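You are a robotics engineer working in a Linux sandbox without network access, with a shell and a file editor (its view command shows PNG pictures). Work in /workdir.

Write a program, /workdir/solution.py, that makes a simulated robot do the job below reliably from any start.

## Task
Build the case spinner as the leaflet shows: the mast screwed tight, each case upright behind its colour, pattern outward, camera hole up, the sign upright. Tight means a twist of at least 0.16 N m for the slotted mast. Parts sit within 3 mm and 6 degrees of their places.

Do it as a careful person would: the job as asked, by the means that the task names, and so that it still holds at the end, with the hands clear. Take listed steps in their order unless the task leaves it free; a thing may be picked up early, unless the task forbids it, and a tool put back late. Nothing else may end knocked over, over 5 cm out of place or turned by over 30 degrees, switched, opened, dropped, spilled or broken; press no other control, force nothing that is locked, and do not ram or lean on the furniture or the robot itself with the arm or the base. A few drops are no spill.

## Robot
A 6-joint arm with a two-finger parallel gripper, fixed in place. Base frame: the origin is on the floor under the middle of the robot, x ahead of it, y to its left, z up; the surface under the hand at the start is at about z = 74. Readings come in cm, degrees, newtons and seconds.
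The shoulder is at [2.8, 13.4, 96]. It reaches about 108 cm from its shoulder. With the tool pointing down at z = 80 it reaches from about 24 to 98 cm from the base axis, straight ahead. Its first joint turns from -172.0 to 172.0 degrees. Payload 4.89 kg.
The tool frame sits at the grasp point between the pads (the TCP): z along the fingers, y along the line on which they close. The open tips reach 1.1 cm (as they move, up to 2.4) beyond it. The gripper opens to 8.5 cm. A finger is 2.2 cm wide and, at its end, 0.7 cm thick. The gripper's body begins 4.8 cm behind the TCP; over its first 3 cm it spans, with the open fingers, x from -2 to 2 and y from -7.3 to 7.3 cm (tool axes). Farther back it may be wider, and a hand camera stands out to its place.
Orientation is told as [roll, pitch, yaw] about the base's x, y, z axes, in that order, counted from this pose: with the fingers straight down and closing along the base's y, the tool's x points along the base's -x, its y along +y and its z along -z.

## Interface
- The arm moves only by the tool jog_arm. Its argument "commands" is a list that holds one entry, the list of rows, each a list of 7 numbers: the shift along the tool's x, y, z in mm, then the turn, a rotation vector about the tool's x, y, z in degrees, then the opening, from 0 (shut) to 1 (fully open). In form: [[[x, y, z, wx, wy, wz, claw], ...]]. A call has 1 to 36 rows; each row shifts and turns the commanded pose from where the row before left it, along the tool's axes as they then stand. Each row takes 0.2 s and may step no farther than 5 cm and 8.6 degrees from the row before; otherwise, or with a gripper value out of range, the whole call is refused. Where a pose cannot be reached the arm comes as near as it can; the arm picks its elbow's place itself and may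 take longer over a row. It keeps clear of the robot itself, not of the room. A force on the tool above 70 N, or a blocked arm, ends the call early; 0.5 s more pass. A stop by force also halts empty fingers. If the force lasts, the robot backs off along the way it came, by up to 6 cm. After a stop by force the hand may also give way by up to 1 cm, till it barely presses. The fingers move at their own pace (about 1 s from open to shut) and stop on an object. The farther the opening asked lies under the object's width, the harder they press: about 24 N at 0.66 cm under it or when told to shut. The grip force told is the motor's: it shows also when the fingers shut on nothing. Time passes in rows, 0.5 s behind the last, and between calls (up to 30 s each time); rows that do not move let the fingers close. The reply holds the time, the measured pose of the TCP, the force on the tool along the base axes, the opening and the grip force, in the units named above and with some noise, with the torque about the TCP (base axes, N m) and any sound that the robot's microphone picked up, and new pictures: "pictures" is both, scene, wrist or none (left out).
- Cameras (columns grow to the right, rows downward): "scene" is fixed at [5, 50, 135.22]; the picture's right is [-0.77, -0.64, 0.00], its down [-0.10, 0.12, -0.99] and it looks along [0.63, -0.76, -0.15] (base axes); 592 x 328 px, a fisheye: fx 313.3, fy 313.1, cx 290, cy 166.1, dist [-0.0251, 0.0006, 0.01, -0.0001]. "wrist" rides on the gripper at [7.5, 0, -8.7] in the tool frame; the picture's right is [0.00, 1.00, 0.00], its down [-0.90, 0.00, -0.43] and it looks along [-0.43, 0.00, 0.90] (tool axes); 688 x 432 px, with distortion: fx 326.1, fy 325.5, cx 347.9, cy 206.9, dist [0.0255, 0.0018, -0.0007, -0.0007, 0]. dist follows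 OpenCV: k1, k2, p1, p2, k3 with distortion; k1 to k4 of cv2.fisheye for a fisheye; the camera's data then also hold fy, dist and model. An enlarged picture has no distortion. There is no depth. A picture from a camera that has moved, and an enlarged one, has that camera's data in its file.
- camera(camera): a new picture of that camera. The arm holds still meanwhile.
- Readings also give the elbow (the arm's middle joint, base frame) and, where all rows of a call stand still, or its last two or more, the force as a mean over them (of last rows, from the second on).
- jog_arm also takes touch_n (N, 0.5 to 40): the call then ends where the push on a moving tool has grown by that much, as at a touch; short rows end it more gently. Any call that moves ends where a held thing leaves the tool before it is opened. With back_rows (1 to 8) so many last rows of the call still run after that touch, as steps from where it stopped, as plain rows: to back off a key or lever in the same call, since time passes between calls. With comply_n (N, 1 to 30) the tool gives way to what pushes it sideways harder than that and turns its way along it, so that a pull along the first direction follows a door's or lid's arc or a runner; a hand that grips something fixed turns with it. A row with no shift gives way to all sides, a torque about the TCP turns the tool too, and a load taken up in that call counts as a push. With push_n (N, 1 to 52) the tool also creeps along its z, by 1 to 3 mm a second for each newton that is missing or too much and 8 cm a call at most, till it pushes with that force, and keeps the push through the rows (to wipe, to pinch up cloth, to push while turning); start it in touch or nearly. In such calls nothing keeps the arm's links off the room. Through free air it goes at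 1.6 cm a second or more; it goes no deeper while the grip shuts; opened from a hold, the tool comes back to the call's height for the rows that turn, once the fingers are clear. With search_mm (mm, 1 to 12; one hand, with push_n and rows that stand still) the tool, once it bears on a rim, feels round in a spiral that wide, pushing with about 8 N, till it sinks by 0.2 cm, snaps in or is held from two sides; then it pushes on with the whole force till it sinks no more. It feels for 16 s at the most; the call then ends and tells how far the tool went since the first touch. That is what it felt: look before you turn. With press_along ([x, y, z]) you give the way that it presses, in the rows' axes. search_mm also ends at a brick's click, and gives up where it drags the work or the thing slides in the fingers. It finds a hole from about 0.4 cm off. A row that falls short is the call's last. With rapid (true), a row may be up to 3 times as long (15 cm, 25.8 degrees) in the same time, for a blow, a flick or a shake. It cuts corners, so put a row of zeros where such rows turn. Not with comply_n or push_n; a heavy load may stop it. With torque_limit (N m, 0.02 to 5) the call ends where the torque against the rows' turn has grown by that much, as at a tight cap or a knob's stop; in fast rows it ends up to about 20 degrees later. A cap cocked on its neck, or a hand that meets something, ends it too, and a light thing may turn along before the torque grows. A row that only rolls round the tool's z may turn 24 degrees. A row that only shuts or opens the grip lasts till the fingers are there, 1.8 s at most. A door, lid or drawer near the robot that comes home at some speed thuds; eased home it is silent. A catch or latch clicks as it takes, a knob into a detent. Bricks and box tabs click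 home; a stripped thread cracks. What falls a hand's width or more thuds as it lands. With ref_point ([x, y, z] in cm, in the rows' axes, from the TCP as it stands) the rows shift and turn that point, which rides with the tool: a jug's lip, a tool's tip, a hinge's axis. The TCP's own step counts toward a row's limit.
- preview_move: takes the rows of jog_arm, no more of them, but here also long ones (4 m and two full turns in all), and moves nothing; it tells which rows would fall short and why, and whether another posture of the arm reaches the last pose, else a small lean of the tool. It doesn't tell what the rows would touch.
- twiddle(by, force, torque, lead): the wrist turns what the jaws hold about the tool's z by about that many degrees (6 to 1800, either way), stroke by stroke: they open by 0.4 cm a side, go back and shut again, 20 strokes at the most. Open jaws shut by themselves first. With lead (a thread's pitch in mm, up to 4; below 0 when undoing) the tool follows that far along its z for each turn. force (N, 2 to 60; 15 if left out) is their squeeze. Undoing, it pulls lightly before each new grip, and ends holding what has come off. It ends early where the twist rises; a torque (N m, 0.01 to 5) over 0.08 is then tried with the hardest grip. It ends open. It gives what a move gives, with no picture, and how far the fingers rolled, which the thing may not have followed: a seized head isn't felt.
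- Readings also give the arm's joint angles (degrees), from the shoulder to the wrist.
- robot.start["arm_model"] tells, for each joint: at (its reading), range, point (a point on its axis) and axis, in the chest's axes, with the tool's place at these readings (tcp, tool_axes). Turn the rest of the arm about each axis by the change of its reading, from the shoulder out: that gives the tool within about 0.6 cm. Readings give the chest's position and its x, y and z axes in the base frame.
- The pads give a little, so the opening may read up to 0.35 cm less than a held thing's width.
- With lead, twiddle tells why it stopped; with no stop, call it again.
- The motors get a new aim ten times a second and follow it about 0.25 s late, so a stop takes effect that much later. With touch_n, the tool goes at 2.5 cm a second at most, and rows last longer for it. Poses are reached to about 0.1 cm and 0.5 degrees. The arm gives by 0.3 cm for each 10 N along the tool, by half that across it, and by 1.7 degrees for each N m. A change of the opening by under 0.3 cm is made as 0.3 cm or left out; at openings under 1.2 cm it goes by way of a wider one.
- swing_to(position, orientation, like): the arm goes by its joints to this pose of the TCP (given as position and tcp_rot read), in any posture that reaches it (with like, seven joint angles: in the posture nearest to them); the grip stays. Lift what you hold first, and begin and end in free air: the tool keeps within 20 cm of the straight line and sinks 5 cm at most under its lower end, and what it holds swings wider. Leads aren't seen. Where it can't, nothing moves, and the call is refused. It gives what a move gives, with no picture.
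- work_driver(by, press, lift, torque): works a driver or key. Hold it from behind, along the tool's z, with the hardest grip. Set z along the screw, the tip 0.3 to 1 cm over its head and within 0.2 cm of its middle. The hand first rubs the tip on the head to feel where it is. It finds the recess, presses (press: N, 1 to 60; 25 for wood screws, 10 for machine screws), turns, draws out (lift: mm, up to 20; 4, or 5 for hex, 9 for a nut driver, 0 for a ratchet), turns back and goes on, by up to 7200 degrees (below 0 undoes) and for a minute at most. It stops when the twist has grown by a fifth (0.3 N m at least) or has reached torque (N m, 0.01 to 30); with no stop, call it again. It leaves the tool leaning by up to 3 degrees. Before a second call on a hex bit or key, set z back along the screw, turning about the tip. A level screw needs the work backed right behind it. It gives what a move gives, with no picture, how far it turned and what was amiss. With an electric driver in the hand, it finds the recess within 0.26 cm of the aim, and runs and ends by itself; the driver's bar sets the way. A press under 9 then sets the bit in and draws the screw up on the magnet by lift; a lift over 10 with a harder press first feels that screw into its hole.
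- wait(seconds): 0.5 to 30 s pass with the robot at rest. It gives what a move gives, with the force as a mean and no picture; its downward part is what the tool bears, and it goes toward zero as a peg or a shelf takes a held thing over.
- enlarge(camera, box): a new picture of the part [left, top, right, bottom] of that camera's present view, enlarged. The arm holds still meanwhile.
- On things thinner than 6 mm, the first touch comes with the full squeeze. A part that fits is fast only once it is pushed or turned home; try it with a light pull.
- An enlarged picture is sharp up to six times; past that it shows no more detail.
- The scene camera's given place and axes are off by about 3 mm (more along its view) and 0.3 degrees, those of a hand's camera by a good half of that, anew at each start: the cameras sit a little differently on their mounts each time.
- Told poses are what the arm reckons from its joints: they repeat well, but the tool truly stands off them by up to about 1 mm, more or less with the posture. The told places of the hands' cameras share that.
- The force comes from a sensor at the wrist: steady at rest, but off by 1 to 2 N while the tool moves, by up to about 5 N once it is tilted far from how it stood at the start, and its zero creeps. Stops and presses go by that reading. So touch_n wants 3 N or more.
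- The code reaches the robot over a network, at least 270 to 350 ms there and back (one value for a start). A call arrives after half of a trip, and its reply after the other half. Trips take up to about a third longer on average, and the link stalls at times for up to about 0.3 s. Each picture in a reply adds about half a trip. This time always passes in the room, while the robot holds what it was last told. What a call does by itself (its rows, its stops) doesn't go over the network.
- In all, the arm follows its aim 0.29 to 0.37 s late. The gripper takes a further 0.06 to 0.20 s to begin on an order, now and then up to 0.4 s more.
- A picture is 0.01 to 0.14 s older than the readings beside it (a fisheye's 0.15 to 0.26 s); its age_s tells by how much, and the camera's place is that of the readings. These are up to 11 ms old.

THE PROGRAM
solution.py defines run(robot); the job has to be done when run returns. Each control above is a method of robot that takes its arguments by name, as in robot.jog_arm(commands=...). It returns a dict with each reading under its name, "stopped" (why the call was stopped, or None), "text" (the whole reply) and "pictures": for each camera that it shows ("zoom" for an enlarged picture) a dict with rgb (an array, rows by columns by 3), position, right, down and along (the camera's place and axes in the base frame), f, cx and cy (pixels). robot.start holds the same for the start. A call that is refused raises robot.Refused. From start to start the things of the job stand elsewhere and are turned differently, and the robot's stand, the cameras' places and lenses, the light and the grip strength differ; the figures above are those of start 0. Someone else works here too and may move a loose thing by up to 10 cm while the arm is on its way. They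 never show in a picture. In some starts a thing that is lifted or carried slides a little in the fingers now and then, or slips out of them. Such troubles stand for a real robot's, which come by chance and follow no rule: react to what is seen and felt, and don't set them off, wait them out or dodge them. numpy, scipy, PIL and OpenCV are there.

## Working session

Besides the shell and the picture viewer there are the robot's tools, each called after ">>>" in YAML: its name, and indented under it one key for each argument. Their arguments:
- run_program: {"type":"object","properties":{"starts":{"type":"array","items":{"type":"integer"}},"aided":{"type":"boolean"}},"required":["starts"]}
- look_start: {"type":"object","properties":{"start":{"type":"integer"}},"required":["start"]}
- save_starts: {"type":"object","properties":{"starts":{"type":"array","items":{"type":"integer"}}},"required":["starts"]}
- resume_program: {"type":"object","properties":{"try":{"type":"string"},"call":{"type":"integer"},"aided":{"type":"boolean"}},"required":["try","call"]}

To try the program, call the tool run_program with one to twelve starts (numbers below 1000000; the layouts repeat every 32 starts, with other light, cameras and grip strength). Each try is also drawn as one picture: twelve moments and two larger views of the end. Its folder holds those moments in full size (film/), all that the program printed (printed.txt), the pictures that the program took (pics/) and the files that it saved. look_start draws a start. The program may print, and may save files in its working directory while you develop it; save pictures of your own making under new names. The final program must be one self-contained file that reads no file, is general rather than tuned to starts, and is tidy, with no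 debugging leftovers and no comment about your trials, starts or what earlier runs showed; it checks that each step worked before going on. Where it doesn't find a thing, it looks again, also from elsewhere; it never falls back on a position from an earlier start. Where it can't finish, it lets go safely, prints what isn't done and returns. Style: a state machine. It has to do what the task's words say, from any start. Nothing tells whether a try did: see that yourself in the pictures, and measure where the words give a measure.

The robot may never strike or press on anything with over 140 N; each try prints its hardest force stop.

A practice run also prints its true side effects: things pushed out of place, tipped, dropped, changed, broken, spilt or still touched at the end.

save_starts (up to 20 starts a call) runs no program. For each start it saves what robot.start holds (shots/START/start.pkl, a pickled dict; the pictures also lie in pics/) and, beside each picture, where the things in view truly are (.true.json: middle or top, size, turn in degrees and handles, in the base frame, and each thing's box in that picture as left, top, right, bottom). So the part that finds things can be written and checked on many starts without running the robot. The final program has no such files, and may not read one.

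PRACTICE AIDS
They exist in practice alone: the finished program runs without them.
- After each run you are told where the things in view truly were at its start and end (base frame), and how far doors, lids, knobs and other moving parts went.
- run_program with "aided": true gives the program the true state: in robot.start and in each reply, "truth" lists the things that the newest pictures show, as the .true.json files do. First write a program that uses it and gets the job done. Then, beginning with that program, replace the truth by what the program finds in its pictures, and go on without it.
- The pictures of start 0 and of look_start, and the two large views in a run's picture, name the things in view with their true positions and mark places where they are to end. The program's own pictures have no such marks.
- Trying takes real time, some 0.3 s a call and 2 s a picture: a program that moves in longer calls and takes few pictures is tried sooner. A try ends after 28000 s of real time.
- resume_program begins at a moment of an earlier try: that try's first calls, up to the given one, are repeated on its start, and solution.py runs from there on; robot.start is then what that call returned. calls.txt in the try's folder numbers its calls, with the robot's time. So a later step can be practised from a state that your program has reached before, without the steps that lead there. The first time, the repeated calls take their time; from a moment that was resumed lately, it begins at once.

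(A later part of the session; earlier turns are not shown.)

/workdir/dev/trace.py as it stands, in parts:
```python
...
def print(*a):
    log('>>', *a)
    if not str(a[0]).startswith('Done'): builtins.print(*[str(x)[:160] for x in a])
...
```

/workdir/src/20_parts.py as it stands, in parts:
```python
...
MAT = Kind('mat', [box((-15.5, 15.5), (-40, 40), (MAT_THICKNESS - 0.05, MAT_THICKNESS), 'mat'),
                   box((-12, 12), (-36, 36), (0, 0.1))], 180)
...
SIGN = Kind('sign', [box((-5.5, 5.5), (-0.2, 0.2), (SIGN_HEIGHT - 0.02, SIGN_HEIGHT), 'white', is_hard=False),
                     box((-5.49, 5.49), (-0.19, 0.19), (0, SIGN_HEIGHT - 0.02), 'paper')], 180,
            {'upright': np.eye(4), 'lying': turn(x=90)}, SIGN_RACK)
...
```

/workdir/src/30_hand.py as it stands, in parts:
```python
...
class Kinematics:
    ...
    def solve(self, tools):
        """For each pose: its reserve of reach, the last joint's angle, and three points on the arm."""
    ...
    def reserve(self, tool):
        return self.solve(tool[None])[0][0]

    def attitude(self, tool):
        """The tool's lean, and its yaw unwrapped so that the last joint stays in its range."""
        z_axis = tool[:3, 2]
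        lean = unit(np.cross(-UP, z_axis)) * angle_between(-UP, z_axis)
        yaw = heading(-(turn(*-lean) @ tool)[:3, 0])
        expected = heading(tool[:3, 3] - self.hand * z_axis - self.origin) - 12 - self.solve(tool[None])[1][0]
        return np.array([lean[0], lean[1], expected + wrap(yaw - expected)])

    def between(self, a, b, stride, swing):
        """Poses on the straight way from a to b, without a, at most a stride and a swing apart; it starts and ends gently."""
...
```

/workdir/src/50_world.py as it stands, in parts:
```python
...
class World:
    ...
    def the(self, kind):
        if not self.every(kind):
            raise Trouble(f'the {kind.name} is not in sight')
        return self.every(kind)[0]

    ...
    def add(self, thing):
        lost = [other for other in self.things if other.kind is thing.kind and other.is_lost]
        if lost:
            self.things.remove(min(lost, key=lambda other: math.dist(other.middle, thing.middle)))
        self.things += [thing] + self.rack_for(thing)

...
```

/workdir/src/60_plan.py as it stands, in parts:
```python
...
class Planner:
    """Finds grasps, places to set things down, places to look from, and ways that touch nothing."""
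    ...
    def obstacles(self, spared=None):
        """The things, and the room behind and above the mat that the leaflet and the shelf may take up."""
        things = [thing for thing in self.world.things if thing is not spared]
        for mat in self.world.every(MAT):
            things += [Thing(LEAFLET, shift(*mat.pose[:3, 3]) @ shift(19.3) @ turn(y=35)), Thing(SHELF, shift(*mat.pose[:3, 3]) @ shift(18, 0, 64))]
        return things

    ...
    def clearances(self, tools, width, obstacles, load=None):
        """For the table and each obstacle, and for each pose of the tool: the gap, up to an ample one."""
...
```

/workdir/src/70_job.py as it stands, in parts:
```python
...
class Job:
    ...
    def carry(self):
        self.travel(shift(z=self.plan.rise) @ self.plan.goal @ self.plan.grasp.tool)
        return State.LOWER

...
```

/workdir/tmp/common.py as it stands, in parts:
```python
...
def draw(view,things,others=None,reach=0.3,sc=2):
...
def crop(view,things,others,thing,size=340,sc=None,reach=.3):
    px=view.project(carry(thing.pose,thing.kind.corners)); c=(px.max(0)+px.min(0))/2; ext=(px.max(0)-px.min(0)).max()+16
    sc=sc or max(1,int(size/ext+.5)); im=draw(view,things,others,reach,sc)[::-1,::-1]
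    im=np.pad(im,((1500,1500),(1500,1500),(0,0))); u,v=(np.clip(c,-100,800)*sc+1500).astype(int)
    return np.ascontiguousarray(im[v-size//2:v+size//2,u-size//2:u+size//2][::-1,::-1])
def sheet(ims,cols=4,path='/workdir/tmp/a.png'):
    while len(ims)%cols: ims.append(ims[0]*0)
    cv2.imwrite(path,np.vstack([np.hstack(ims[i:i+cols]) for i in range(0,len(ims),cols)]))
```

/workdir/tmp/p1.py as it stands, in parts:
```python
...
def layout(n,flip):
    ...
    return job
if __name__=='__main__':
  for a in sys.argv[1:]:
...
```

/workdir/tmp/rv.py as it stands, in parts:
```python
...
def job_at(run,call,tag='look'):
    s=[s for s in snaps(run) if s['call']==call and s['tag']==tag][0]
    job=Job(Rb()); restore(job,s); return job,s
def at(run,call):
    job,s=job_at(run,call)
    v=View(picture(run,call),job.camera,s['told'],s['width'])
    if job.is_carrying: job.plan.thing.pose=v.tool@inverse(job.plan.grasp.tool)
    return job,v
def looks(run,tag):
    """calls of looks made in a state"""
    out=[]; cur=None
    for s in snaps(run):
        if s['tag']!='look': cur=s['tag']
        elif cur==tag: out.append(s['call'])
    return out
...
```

```bash
cd /workdir && OMP_NUM_THREADS=1 python tmp/rv.py 1 014_start72:284 014_start72:286 2>&1 | tail -3; sed -n '186,238p' runs/014_start72/log.txt | cut -c1-220
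```

```text
  fit[227] holder SEATED s=0.86 n=159 d=[ 0.01 -0.02  0.  ] r=[-0.2 -0.2  0.1] err [-0.05 -0.07 -0.01] dyaw 0.4 tilt 0.3/0
  at pick: err [-0.05 -0.08 -0.01] dyaw 0.3 tilt 0.0/0
TAKE call=227 t=690 cpu=58
    [230] jog_arm t=700 p=[59.43, -12.92, 81.1] F=[0.2, -0.6, -0.4] w=2.29  
  fit[231] holder AT_HAND s=0.92 n=153 d=[-0.01  0.02  0.  ] r=[-0.  0.  0.] err [-0.03 -0.09 -0.01] dyaw 0.3 tilt 0.1/0
  width 0.29
CARRY call=233 t=705 cpu=58
    [234] jog_arm t=708 p=[63.31, -4.47, 92.25] F=[0.1, -0.5, -0.6] w=0.0 stopped in row 12: the held thing left the tool ['heard: thud']
>> Trouble in state CARRY: the holder slipped out of the fingers
RECOVER call=234 t=708 cpu=58
CHOOSE call=235 t=710 cpu=58
SEARCH call=235 t=710 cpu=58
  missing [] cam [-0.2  -0.17  0.23] [-0.03  0.22  0.17]
CHOOSE call=242 t=726 cpu=60
  plan the holder behind orange cost=2.5 from [63.25 -7.82 78.19] upright att=[22.45 -3.06 30.51] to att=[-15.04   0.36 -91.11] tcp=[-2.65  0.8   6.35] w=0.3 open=1.5
REACH call=242 t=726 cpu=61
  fit[246] holder SEATED s=0.44 n=127 d=[ 0.01  0.03 -0.08] r=[-0.1  0.4  0.1] err [-0.   -0.13 -0.09] dyaw 179.9 tilt 0.5/0
CHOOSE call=246 t=738 cpu=61
  plan the holder behind orange cost=2.4 from [62.89 -7.37 77.78] upright att=[  8.12 -12.6   32.81] to att=[-15.04   0.36 -91.11] tcp=[-2.65  0.8   6.35] w=0.3 open=1.5
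REACH call=246 t=738 cpu=62
  fit[250] holder SEATED s=0.71 n=158 d=[-0.04 -0.01  0.2 ] r=[ 0.3 -0.9  0.1] err [ 0.19 -0.31 -0.08] dyaw 179.3 tilt 2.3/0
  at pick: err [ 0.23 -0.24 -0.27] dyaw 179.3 tilt 2.4/0
TAKE call=250 t=747 cpu=62
    [253] jog_arm t=756 p=[60.28, -8.55, 83.31] F=[0.0, -0.6, -0.5] w=1.48 stopped in row 15: TOUCH 
>> Trouble in state TAKE: the fingers met something on their way to the holder
RECOVER call=253 t=756 cpu=62
CHOOSE call=254 t=759 cpu=62
  plan the holder behind orange cost=2.4 from [63.13 -7.44 77.53] upright att=[  8.69 -10.37  32.02] to att=[-15.04   0.36 -91.11] tcp=[-2.65  0.8   6.35] w=0.3 open=1.5
REACH call=254 t=759 cpu=63
  fit[259] holder SEATED s=0.62 n=126 d=[-0.01 -0.03 -0.04] r=[ 1.2  0.6 -1.2] err [ 0.06 -0.24 -0.07] dyaw 178.9 tilt 1.4/0
  at pick: err [-0.   -0.17 -0.02] dyaw -179.8 tilt 0.0/0
TAKE call=259 t=769 cpu=63
    [262] jog_arm t=779 p=[59.96, -8.29, 82.76] F=[0.4, -0.3, 0.1] w=1.45 stopped in row 17: TOUCH 
>> Trouble in state TAKE: the fingers met something on their way to the holder
RECOVER call=262 t=779 cpu=63
CHOOSE call=263 t=782 cpu=63
  plan the holder behind orange cost=2.4 from [62.9  -7.37 77.78] upright att=[  8.22 -12.54  33.17] to att=[-15.04   0.36 -91.11] tcp=[-2.65  0.8   6.35] w=0.3 open=1.5
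REACH call=263 t=782 cpu=64
  fit[268] holder SEATED s=0.58 n=126 d=[ 0.02  0.   -0.01] r=[ 0.2  0.3 -0.2] err [ 0.03 -0.18 -0.03] dyaw 179.8 tilt 0.4/0
  at pick: err [ 0.   -0.19 -0.02] dyaw 180.0 tilt 0.0/0
TAKE call=268 t=793 cpu=64
    [271] jog_arm t=802 p=[59.95, -8.31, 82.75] F=[-0.1, -1.2, 0.3] w=1.51 stopped in row 16: TOUCH 
>> Trouble in state TAKE: the fingers met something on their way to the holder
RECOVER call=271 t=802 cpu=64
CHOOSE call=272 t=805 cpu=64
  plan the holder behind orange cost=2.4 from [62.9  -7.39 77.78] upright att=[  8.17 -12.57  32.97] to att=[-15.04   0.36 -91.11] tcp=[-2.65  0.8   6.35] w=0.3 open=1.5
REACH call=272 t=805 cpu=65
  fit[277] holder SEATED s=0.59 n=126 d=[-0.04 -0.02  0.04] r=[ 0.2  0.6 -0.4] err [ 0.02 -0.19  0.02] dyaw 179.7 tilt 0.6/0
  at pick: err [ 0.01 -0.16 -0.02] dyaw -179.9 tilt 0.0/0
TAKE call=277 t=816 cpu=65
    [280] jog_arm t=825 p=[59.9, -8.29, 82.74] F=[0.9, -0.2, 0.3] w=1.48 stopped in row 17: TOUCH 
>> Trouble in state TAKE: the fingers met something on their way to the holder
RECOVER call=280 t=825 cpu=65
```

```bash
cd /workdir && cat > tmp/q.py <<'E'
exec(open('/workdir/tmp/rv.py').read().split("if __name__")[0])
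L=looks('014_start72','reach'); print(L[-4:])
ims=[]
for c in L[-2:]:
    job,v=at('014_start72',c); T=job.world.things
    ims.append(crop(v,T,T,job.plan.thing,size=600,sc=4))
sheet(ims,2)
E
OMP_NUM_THREADS=1 python tmp/q.py
```

```text
[275, 277, 284, 286]
```

View /workdir/tmp/a.png

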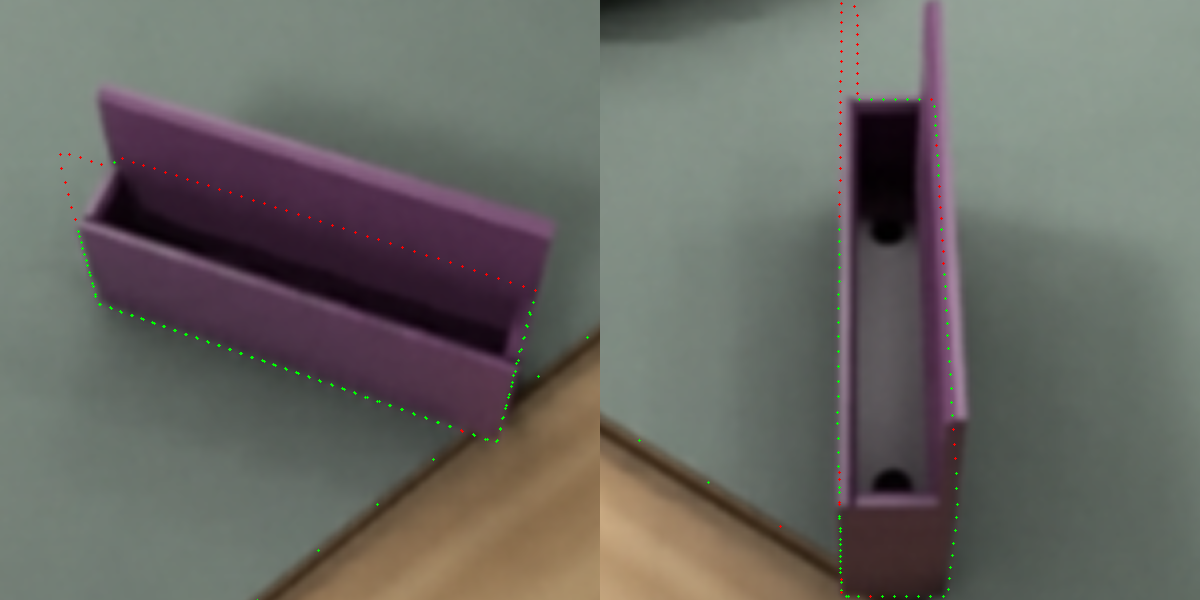

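```bash
cd /workdir && cat tmp/sub.py; (OMP_NUM_THREADS=1 python tmp/p1.py 2 3f 26 29 27 15f > tmp/o1.txt &  OMP_NUM_THREADS=1 python tmp/p1.py 9 16 20 25 2f > tmp/o2.txt; wait); cat tmp/o1.txt tmp/o2.txt | cut -c1-330
```

```text
def sub(path, old, new, count=1):
    path='/workdir/'+path
    s=open(path).read()
    assert s.count(old)>=1, (path, old)
    open(path,'w').write(s.replace(old,new,count))
2 12s ri3.2 di0.0 co3.4 !!there is no way to put the mast on the post ho1.1/15 ho1.2/15 ho2.4/15 ~ho3.9/55 ho3.4/30 pi0.5 gr0.7c or0.7 bl1.1/10c si0.2
3f 18s ri3.2 di0.0 co3.2 !!there is no way to put the mast on the post ho1.2/15 ho1.2/15 ho2.3/15 ho2.5/15 pi0.5 bl0.6 gr0.7 or0.7 si0.2
26 15s ri3.2 di0.0 co3.3 !!there is no way to put the mast on the post ho1.0/15 ho1.1/15 ho2.3/15 ho2.5/15 gr0.4 pi0.6 bl0.7 or0.7 si0.2
29 13s ri3.2 di0.0 co3.4 !!there is no way to put the mast on the post ho1.0/15 ho1.2/15 ho1.7/15 ~ho2.9/55 ~ho1.9/45 ho2.2/15 or0.6 bl0.6 pi0.7 gr0.8 si0.2
27 8s ri3.2 di0.0 co3.3 ma0.0 ho1.1/15 ho1.3/15 !!there is no way to put the holder behind pink or0.6 pi0.6 gr0.7 bl0.9c si0.5
15f 14s ri3.2 di0.0 co3.3 ma0.0 ho1.2/15 ho1.1/15 ho2.4/15 ~ho2.9/45!!route ho3.4/30 pi0.5 gr0.7c or0.7 bl1.1/10c si0.4
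9 15s ri3.2 di0.0 co4.7 ma0.0 ho1.1/15 ho1.2/15 ho1.5/15 ho2.5/15 pi0.8/10 gr1.2/10 or2.3/10!!route bl4.3/30 si0.5
16 18s ri3.2 di0.0 co3.4 ma0.0 ho1.0/15 ho1.2/15 ho2.4/15 ho2.4/15 gr0.7/10c pi0.8c or1.8/10c bl4.6/30!!route si0.5
20 1s missing collar ri3.2 di0.0
25 14s ri3.3 di0.0 co3.3 ma0.0 ho1.0/15 ho1.3/15 ho1.8/15c ho2.3/15 gr0.7/10c pi0.8c or1.8/10c bl4.6/30!!route si0.5
2f 13s ri3.2 di0.0 co3.4 !!there is no way to put the mast on the post ho1.1/15 ho1.2/15 ho2.4/15 ~ho3.6/45!!route ~ho2.0/45 ho2.2/15 pi0.5 gr0.7c or0.7 bl1.1/10c si0.2
```

```bash
cd /workdir && cat > tmp/top.py <<'E'
exec(open('/workdir/tmp/p1.py').read().split("if __name__")[0])
COL=dict(blue=(255,0,0),pink=(180,100,255),orange=(0,140,255),green=(0,160,0),purple=(128,0,128),yellow=(0,220,220),black=(0,0,0),white=(200,200,200),mat=(170,190,170))
def top(W,tag,sc=7):
    c=W.the(MAT).middle; im=np.full((int(44*sc),int(92*sc),3),255,np.uint8)
    px=lambda p: np.c_[(c[1]-p[:,1]+46)*sc,(c[0]-p[:,0]+22)*sc]
    for t in W.things:
        for s in t.kind.solids:
            cv2.polylines(im,[cv2.convexHull(px(carry(t.pose,s.points)).astype(np.float32)).round().astype(np.int32)],True,COL.get(s.paint,(90,90,90)),1)
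    cv2.putText(im,f'{tag} foot {c[:2].round(0)}',(5,18),0,0.55,(0,0,255),1); return im
if __name__=='__main__':
    sheet([top(layout(int(a.rstrip('f')),a.endswith('f')).world,a) for a in sys.argv[1:]],2)
E
OMP_NUM_THREADS=1 python tmp/top.py 2 3f 26 29 27 15f 21 28
```

```text
(no output)
```

View /workdir/tmp/a.png

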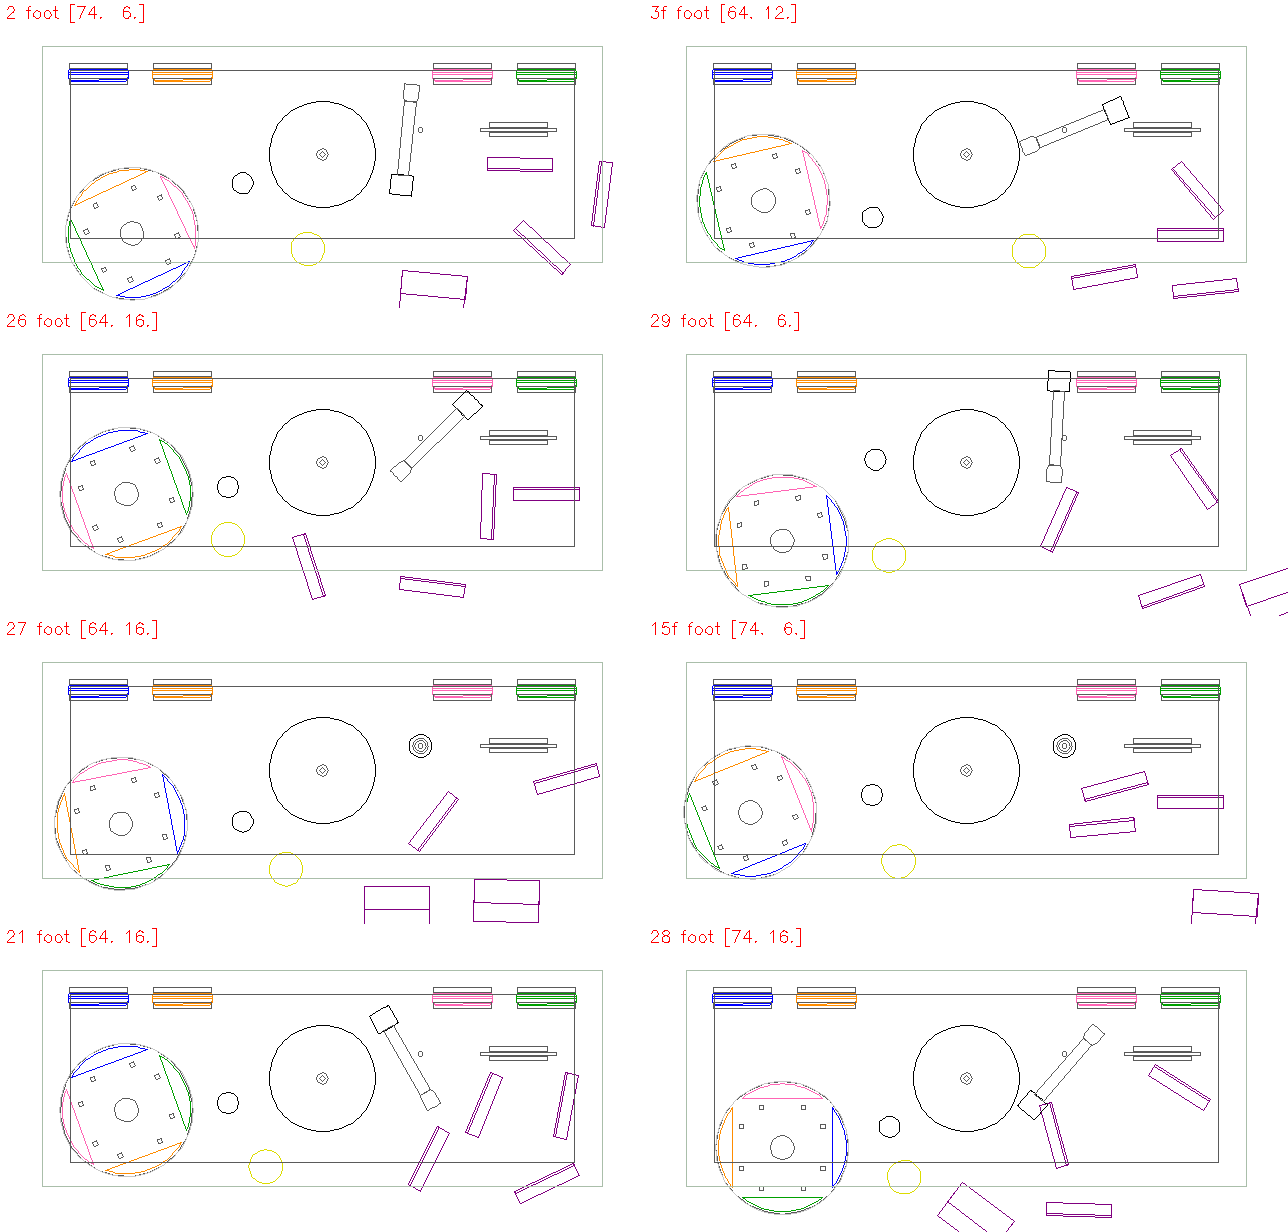

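```bash
cd /workdir && cat > tmp/q.py <<'E'
exec(open('/workdir/tmp/p1.py').read().split("if __name__")[0])
import collections
_r=Planner.route; _o=Planner.is_open
def route(s,start,goal,width,held=None,grasp=None):
    C=collections.Counter()
    def is_open(s,a,b,width,obstacles,load,lev):
        r=_o(s,a,b,width,obstacles,load,lev)
        if not r:
            tools=np.array([a]+s.kinematics.between(a,b,2.0,8.0)); res=s.kinematics.solve(tools)[0]
            if res.min()<min(0,res[0]-.1): C['reach',lev,'first' if res[0]<0 else 'last' if res[-1]<0 else 'mid']+=1
            else:
                g=s.clearances(tools,width,obstacles,load); i=g.min(1).argmin(); C[([None]+obstacles)[i] and obstacles[i-1].kind.name,lev]+=1
        return r
    Planner.is_open=is_open
    try: return _r(s,start,goal,width,held,grasp)
    except Trouble:
        K=s.kinematics
        print('FAIL',held and held.kind.name,start[:3,3],K.attitude(start),K.reserve(start).round(1),'->',goal[:3,3],K.attitude(goal),K.reserve(goal).round(1),C.most_common(6)); raise
Planner.route=route
exec('if 1:'+open('/workdir/tmp/p1.py').read().split("if __name__=='__main__':")[1])
E
(OMP_NUM_THREADS=1 python tmp/q.py 9 16 > tmp/o1.txt &  OMP_NUM_THREADS=1 python tmp/q.py 2f 15f > tmp/o2.txt; wait); grep -h FAIL tmp/o1.txt tmp/o2.txt | cut -c1-400
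```

```text
FAIL orange case [90.54 28.04 94.34] [10.   -1.98 90.17] 2.0 -> [85.4   8.21 99.1 ] [  -5.      8.66 -150.  ] 2.9 [(('green case', True), 52), (('mast', True), 50), (('reach', True, 'last'), 42), (('reach', True, 'first'), 41), (('pink case', True), 7), (('reach', False, 'last'), 4)]
FAIL blue case [90.54 39.64 94.2 ] [30.01 -1.81 90.54] 1.7 -> [85.3  15.36 98.95] [-30.   0. -90.] 4.0 [(('pink case', True), 64), (('reach', True, 'first'), 47), (('reach', True, 'last'), 45), (('mast', True), 34), (('holder', True), 3), (('reach', False, 'last'), 2)]
FAIL None [79.5   9.15 93.65] [-15.   0. -90.] 13.7 -> [ 53.59 -19.7   83.47] [ 44.83  -3.92 -95.  ] 14.2 [(('mast', True), 165), (('mast', False), 34), (('reach', True, 'last'), 1)]
FAIL None [69.5   9.15 93.65] [-15.   0. -90.] 18.0 -> [ 53.47 -40.81  83.47] [ 44.89  -3.14 -94.  ] 13.3 [(('mast', True), 155), (('mast', False), 42), (('reach', True, 'last'), 3)]
```

```bash
cd /workdir && cat tmp/g2.py | head -40; cat > tmp/q.py <<'E'
exec(open('/workdir/tmp/rv.py').read().split("if __name__")[0])
ims=[]
for run in ('014_start65','014_start74','014_start76'):
    seen=set()
    for c in looks(run,'lower'):
        job,s=job_at(run,c); th=job.plan.thing
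        if th.kind.rack and th.kind not in seen and len(seen)<9 and (th.kind is SIGN or len(seen)<3):
            seen.add(th.kind); job,v=at(run,c); T=job.world.things
            im=draw(v,[job.plan.thing],T,sc=2)[0:560,520:860].copy(); cv2.putText(im,f'{run[-2:]}:{c}',(5,550),0,0.6,(0,255,255),2); ims.append(im)
sheet(ims[:4]+ims[4:8],4)
E
OMP_NUM_THREADS=1 python tmp/q.py
```

```text
exec(open('/workdir/tmp/rv.py').read().split("if __name__")[0])
import collections
R=collections.defaultdict(list)
PERT=dict(none=np.eye(4),z5=shift(z=.5),x4=shift(x=.4),xm4=shift(x=-.4),p4=turn(y=4),pm4=turn(y=-4),p12=turn(y=12),pm12=turn(y=-12))
for run in sys.argv[2:]:
  seen=set()
  for s in snaps(run):
    if s['tag']!='look' or not s['carrying'] or s['step'] is None or s['step'] in seen: continue
    seen.add(s['step']); job,view=at(run,s['call']); th=job.plan.thing; kind=th.kind.name.split()[-1]
    if sys.argv[1]!='all' and kind not in sys.argv[1]: continue
    job.step=None; g0=job.plan.grasp.tool; job.measure_grip(view); ref=th.pose; g1=job.plan.grasp.tool
    R[kind,'none'].append(float(g1 is not g0))
    for n,p in list(PERT.items())[1:]:
        job.plan.grasp.tool=g1@p; job.measure_grip(view); d=(th.pose-ref)[:3,3]; R[kind,n].append(round(math.hypot(*d[:2]),2))
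for k,v in R.items(): print(k,v)
```

View /workdir/tmp/a.png

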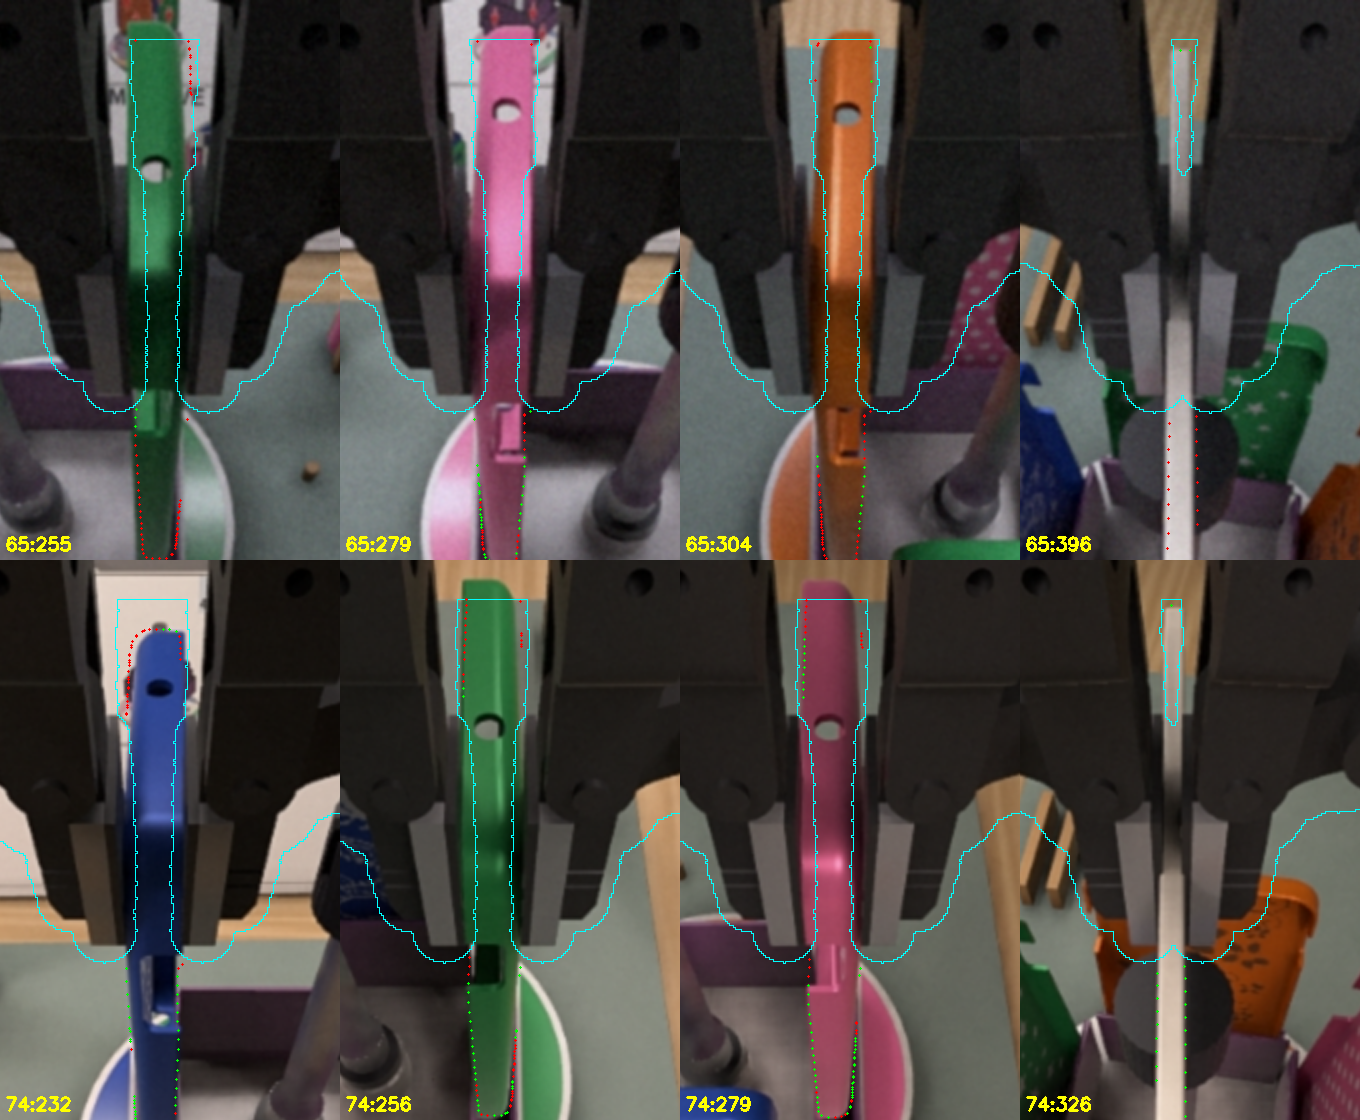

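```bash
cd /workdir && cat tmp/marks.py tmp/g3.py
```

```text
class Marks:
    """The edges along the middle of a part as the camera sees it between the fingers; they tell if it has slid since."""

    def __init__(self, thing, grip, view):
        angles = np.radians(np.arange(-15, 75, 0.12))
        eye, rays = (grip @ view.camera.mount)[:3, 3], np.c_[-np.sin(angles), 0 * angles, np.cos(angles)] @ grip[:3, :3].T
        depths = first_hits([Thing(thing.kind, np.eye(4))], eye, rays)[0]
        is_hit = np.isfinite(depths)
        self.points = eye + depths[is_hit, None] * rays[is_hit]
        pixels = view.project(carry(thing.pose, self.points))
        self.weights = sample(view.cross_edges(), pixels[None])[0]
        self.weights[[0, 1, 2, -3, -2, -1]] = 1.0
        self.weights -= self.weights.mean()

    def scores(self, poses, view):
        points = self.points @ poses[:, :3, :3].transpose(0, 2, 1) + poses[:, None, :3, 3]
        return sample(view.cross_edges(), view.project(points)) @ self.weights

def cross_edges(self):
    if 'edges' not in self.maps:
        self.paint('mat')
        band = cv2.blur(self.rgb, (5, 1))
        slope = np.linalg.norm(np.gradient(band, axis=0), axis=-1)
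        edges = ramp(2 * slope / (band.mean(-1) + 25), 0.04, 0.2).astype(np.float32)
        edges[int(0.955 * len(edges)):] = 0
        self.maps['edges'] = edges
    return self.maps['edges']
View.cross_edges = cross_edges
GRID = np.array(list(itertools.product(np.arange(-0.6, 0.61, 0.1), np.arange(-0.3, 2.71, 0.1), np.arange(-16, 16.1, 1.0))))
MOVES = np.array([shift(x, 0, z) @ turn(y=p) for x, z, p in GRID])
exec(open('/workdir/tmp/rv.py').read().split("if __name__")[0]); exec(open('/workdir/tmp/marks.py').read())
import re
def carries(run):
    S=snaps(run); log=open(f'/workdir/runs/{run}/log.txt').read(); state=None; ref=None
    for i,s in enumerate(S):
        if s['tag']!='look': state=s['tag']; continue
        if state=='take': ref=s['call']; after=S[i+1]
        elif s['carrying'] and ref:
            m=re.search(r'grip\[%d\].*true (\[.*?\]) tilt (\S+)'%s['call'],log)
            yield ref,after,s['call'],(m.groups() if m else None); ref=None
if __name__=='__main__':
  for run in sys.argv[1:]:
    for ref,after,call,true in carries(run):
        j0,v0=at(run,ref); job,v=at(run,call); th=job.plan.thing; g=job.plan.grasp.tool
        t0=j0.plan.thing; j0.world.follow(t0,[v0],AT_HAND,reaches=(.5,.25,.12))
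        M=Marks(t0,g,v0); t=time.process_time()
        sc=M.scores(v.tool@MOVES@inverse(g),v); t=time.process_time()-t
        near=(np.abs(GRID[:,0])<.15)&(np.abs(GRID[:,1])<.15)&(np.abs(GRID[:,2])<1.5)
        b=sc.argmax(); far=(np.abs(GRID[:,1]-GRID[b,1])>.45)|(np.abs(GRID[:,2]-GRID[b,2])>3.5)
        print(run[-2:],call,th.kind.name[:6],'near %.1f best %.1f'%(sc[near].max(),sc[b]),GRID[b].round(1),'2nd %.1f'%sc[far].max(),'self %.1f'%M.scores(t0.pose[None],v0)[0],true and (re.sub(' +',' ',true[0]),true[1]))
```

```bash
cd /workdir && for a in 71:172 86:104 76:150 72:213; do r=${a%:*}; c=${a#*:}; awk -v c="grip\\\\[$c\\\\]" '/^  plan/{p=$0} $0~c{print p; print $0}' runs/014_start$r/log.txt | sed 's/  */ /g' | cut -c1-260; done; grep -h -B8 'slipped out' runs/014_start{68,72}/log.txt | grep 'stopped in row\|CARRY call\|TAKE call' | cut -c1-150; tail -5 runs/014_start71/printed.txt | cut -c1-300
```

```text
 plan the holder behind orange cost=2.4 from [ 58.23 -16.17 77.79] upright att=[-15. 0.05 -90.05] to att=[-15.01 0.05 -89.89] tcp=[-2.65 0.8 6.35] w=0.3 open=1.5
 grip[172] w=0.3 firm 0.51 d=[-0.01 -0.03 -0. ] r=[-0.9 -0. -0.1] | SLID 0.83 d=[ 0.68 -0.03 1.71] r=[-1.3 -0.7 0.4] | true [0.56 0.24 1.75] tilt 1
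 plan the mast on the post cost=0.0 from [68.13 7.38 82.67] upright att=[ 0. 0. -0.] to att=[-0.03 0.08 -0. ] tcp=[ 0. 0. 15.81] w=3.2 open=5.6
 grip[104] w=3.19 firm 0.19 d=[0.05 0.01 0. ] r=[-0.1 0.2 -0. ] | SLID 0.84 d=[-0.02 -0.03 2.2 ] r=[ 4.3 -1.8 -0. ] | true [-0.13 -0.5 2.12] tilt 5
 plan the holder behind pink cost=1.2 from [45.8 -8.71 76.98] upright att=[-15. 0.36 -91.44] to att=[ 0.01 -14.93 0.03] tcp=[3.35 0. 3.7 ] w=1.89 open=3.9
 grip[150] w=1.89 firm 0.67 d=[-0.01 0.01 0.03] r=[0.1 0.8 0.2] | SLID 0.87 d=[-0.13 0.01 0.22] r=[ 0. 1.6 -0.1] | true [-0.18 -0.05 0.24] tilt 3
 plan the holder behind blue cost=2.4 from [ 59.69 -17.45 77.78] upright att=[ 2.2 -14.84 8.35] to att=[-15.04 0.11 -90.17] tcp=[2.65 0.8 6.35] w=0.3 open=1.5
 grip[213] w=0.29 firm 0.79 d=[0.21 0. 0. ] r=[-0. 0.2 -0.3] | slid 0.81 d=[-0.07 0. 0.06] r=[ 0. 3.7 -0.3] | true [0.33 0.03 0.27] tilt 4
TAKE call=28 t=76 cpu=21
    [34] jog_arm t=90 p=[50.11, 12.18, 81.53] F=[-0.1, 0.2, -0.7] w=3.6 stopped in row 8: the held thing left the tool 
TAKE call=120 t=417 cpu=30
CARRY call=126 t=432 cpu=30
    [127] jog_arm t=436 p=[70.22, -8.92, 86.63] F=[-0.2, -1.2, -0.1] w=0.0 stopped in row 12: the held thing left the tool 
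TAKE call=139 t=467 cpu=39
    [145] jog_arm t=482 p=[70.27, -12.88, 82.82] F=[-0.1, -1.2, 0.0] w=0.32 stopped in row 8: the held thing left the tool 
TAKE call=227 t=690 cpu=58
CARRY call=233 t=705 cpu=58
    [234] jog_arm t=708 p=[63.31, -4.47, 92.25] F=[0.1, -0.5, -0.6] w=0.0 stopped in row 12: the held thing left the tool ['heard: thud']
Trouble in state CHOOSE: there is no way to put the blue case in its holder
Trouble in state CHOOSE: there is no way to put the blue case in its holder
Trouble in state CHOOSE: there is no way to put the blue case in its holder
Trouble in state CHOOSE: there is no way to put the blue case in its holder
Not done: the blue case in its holder
```

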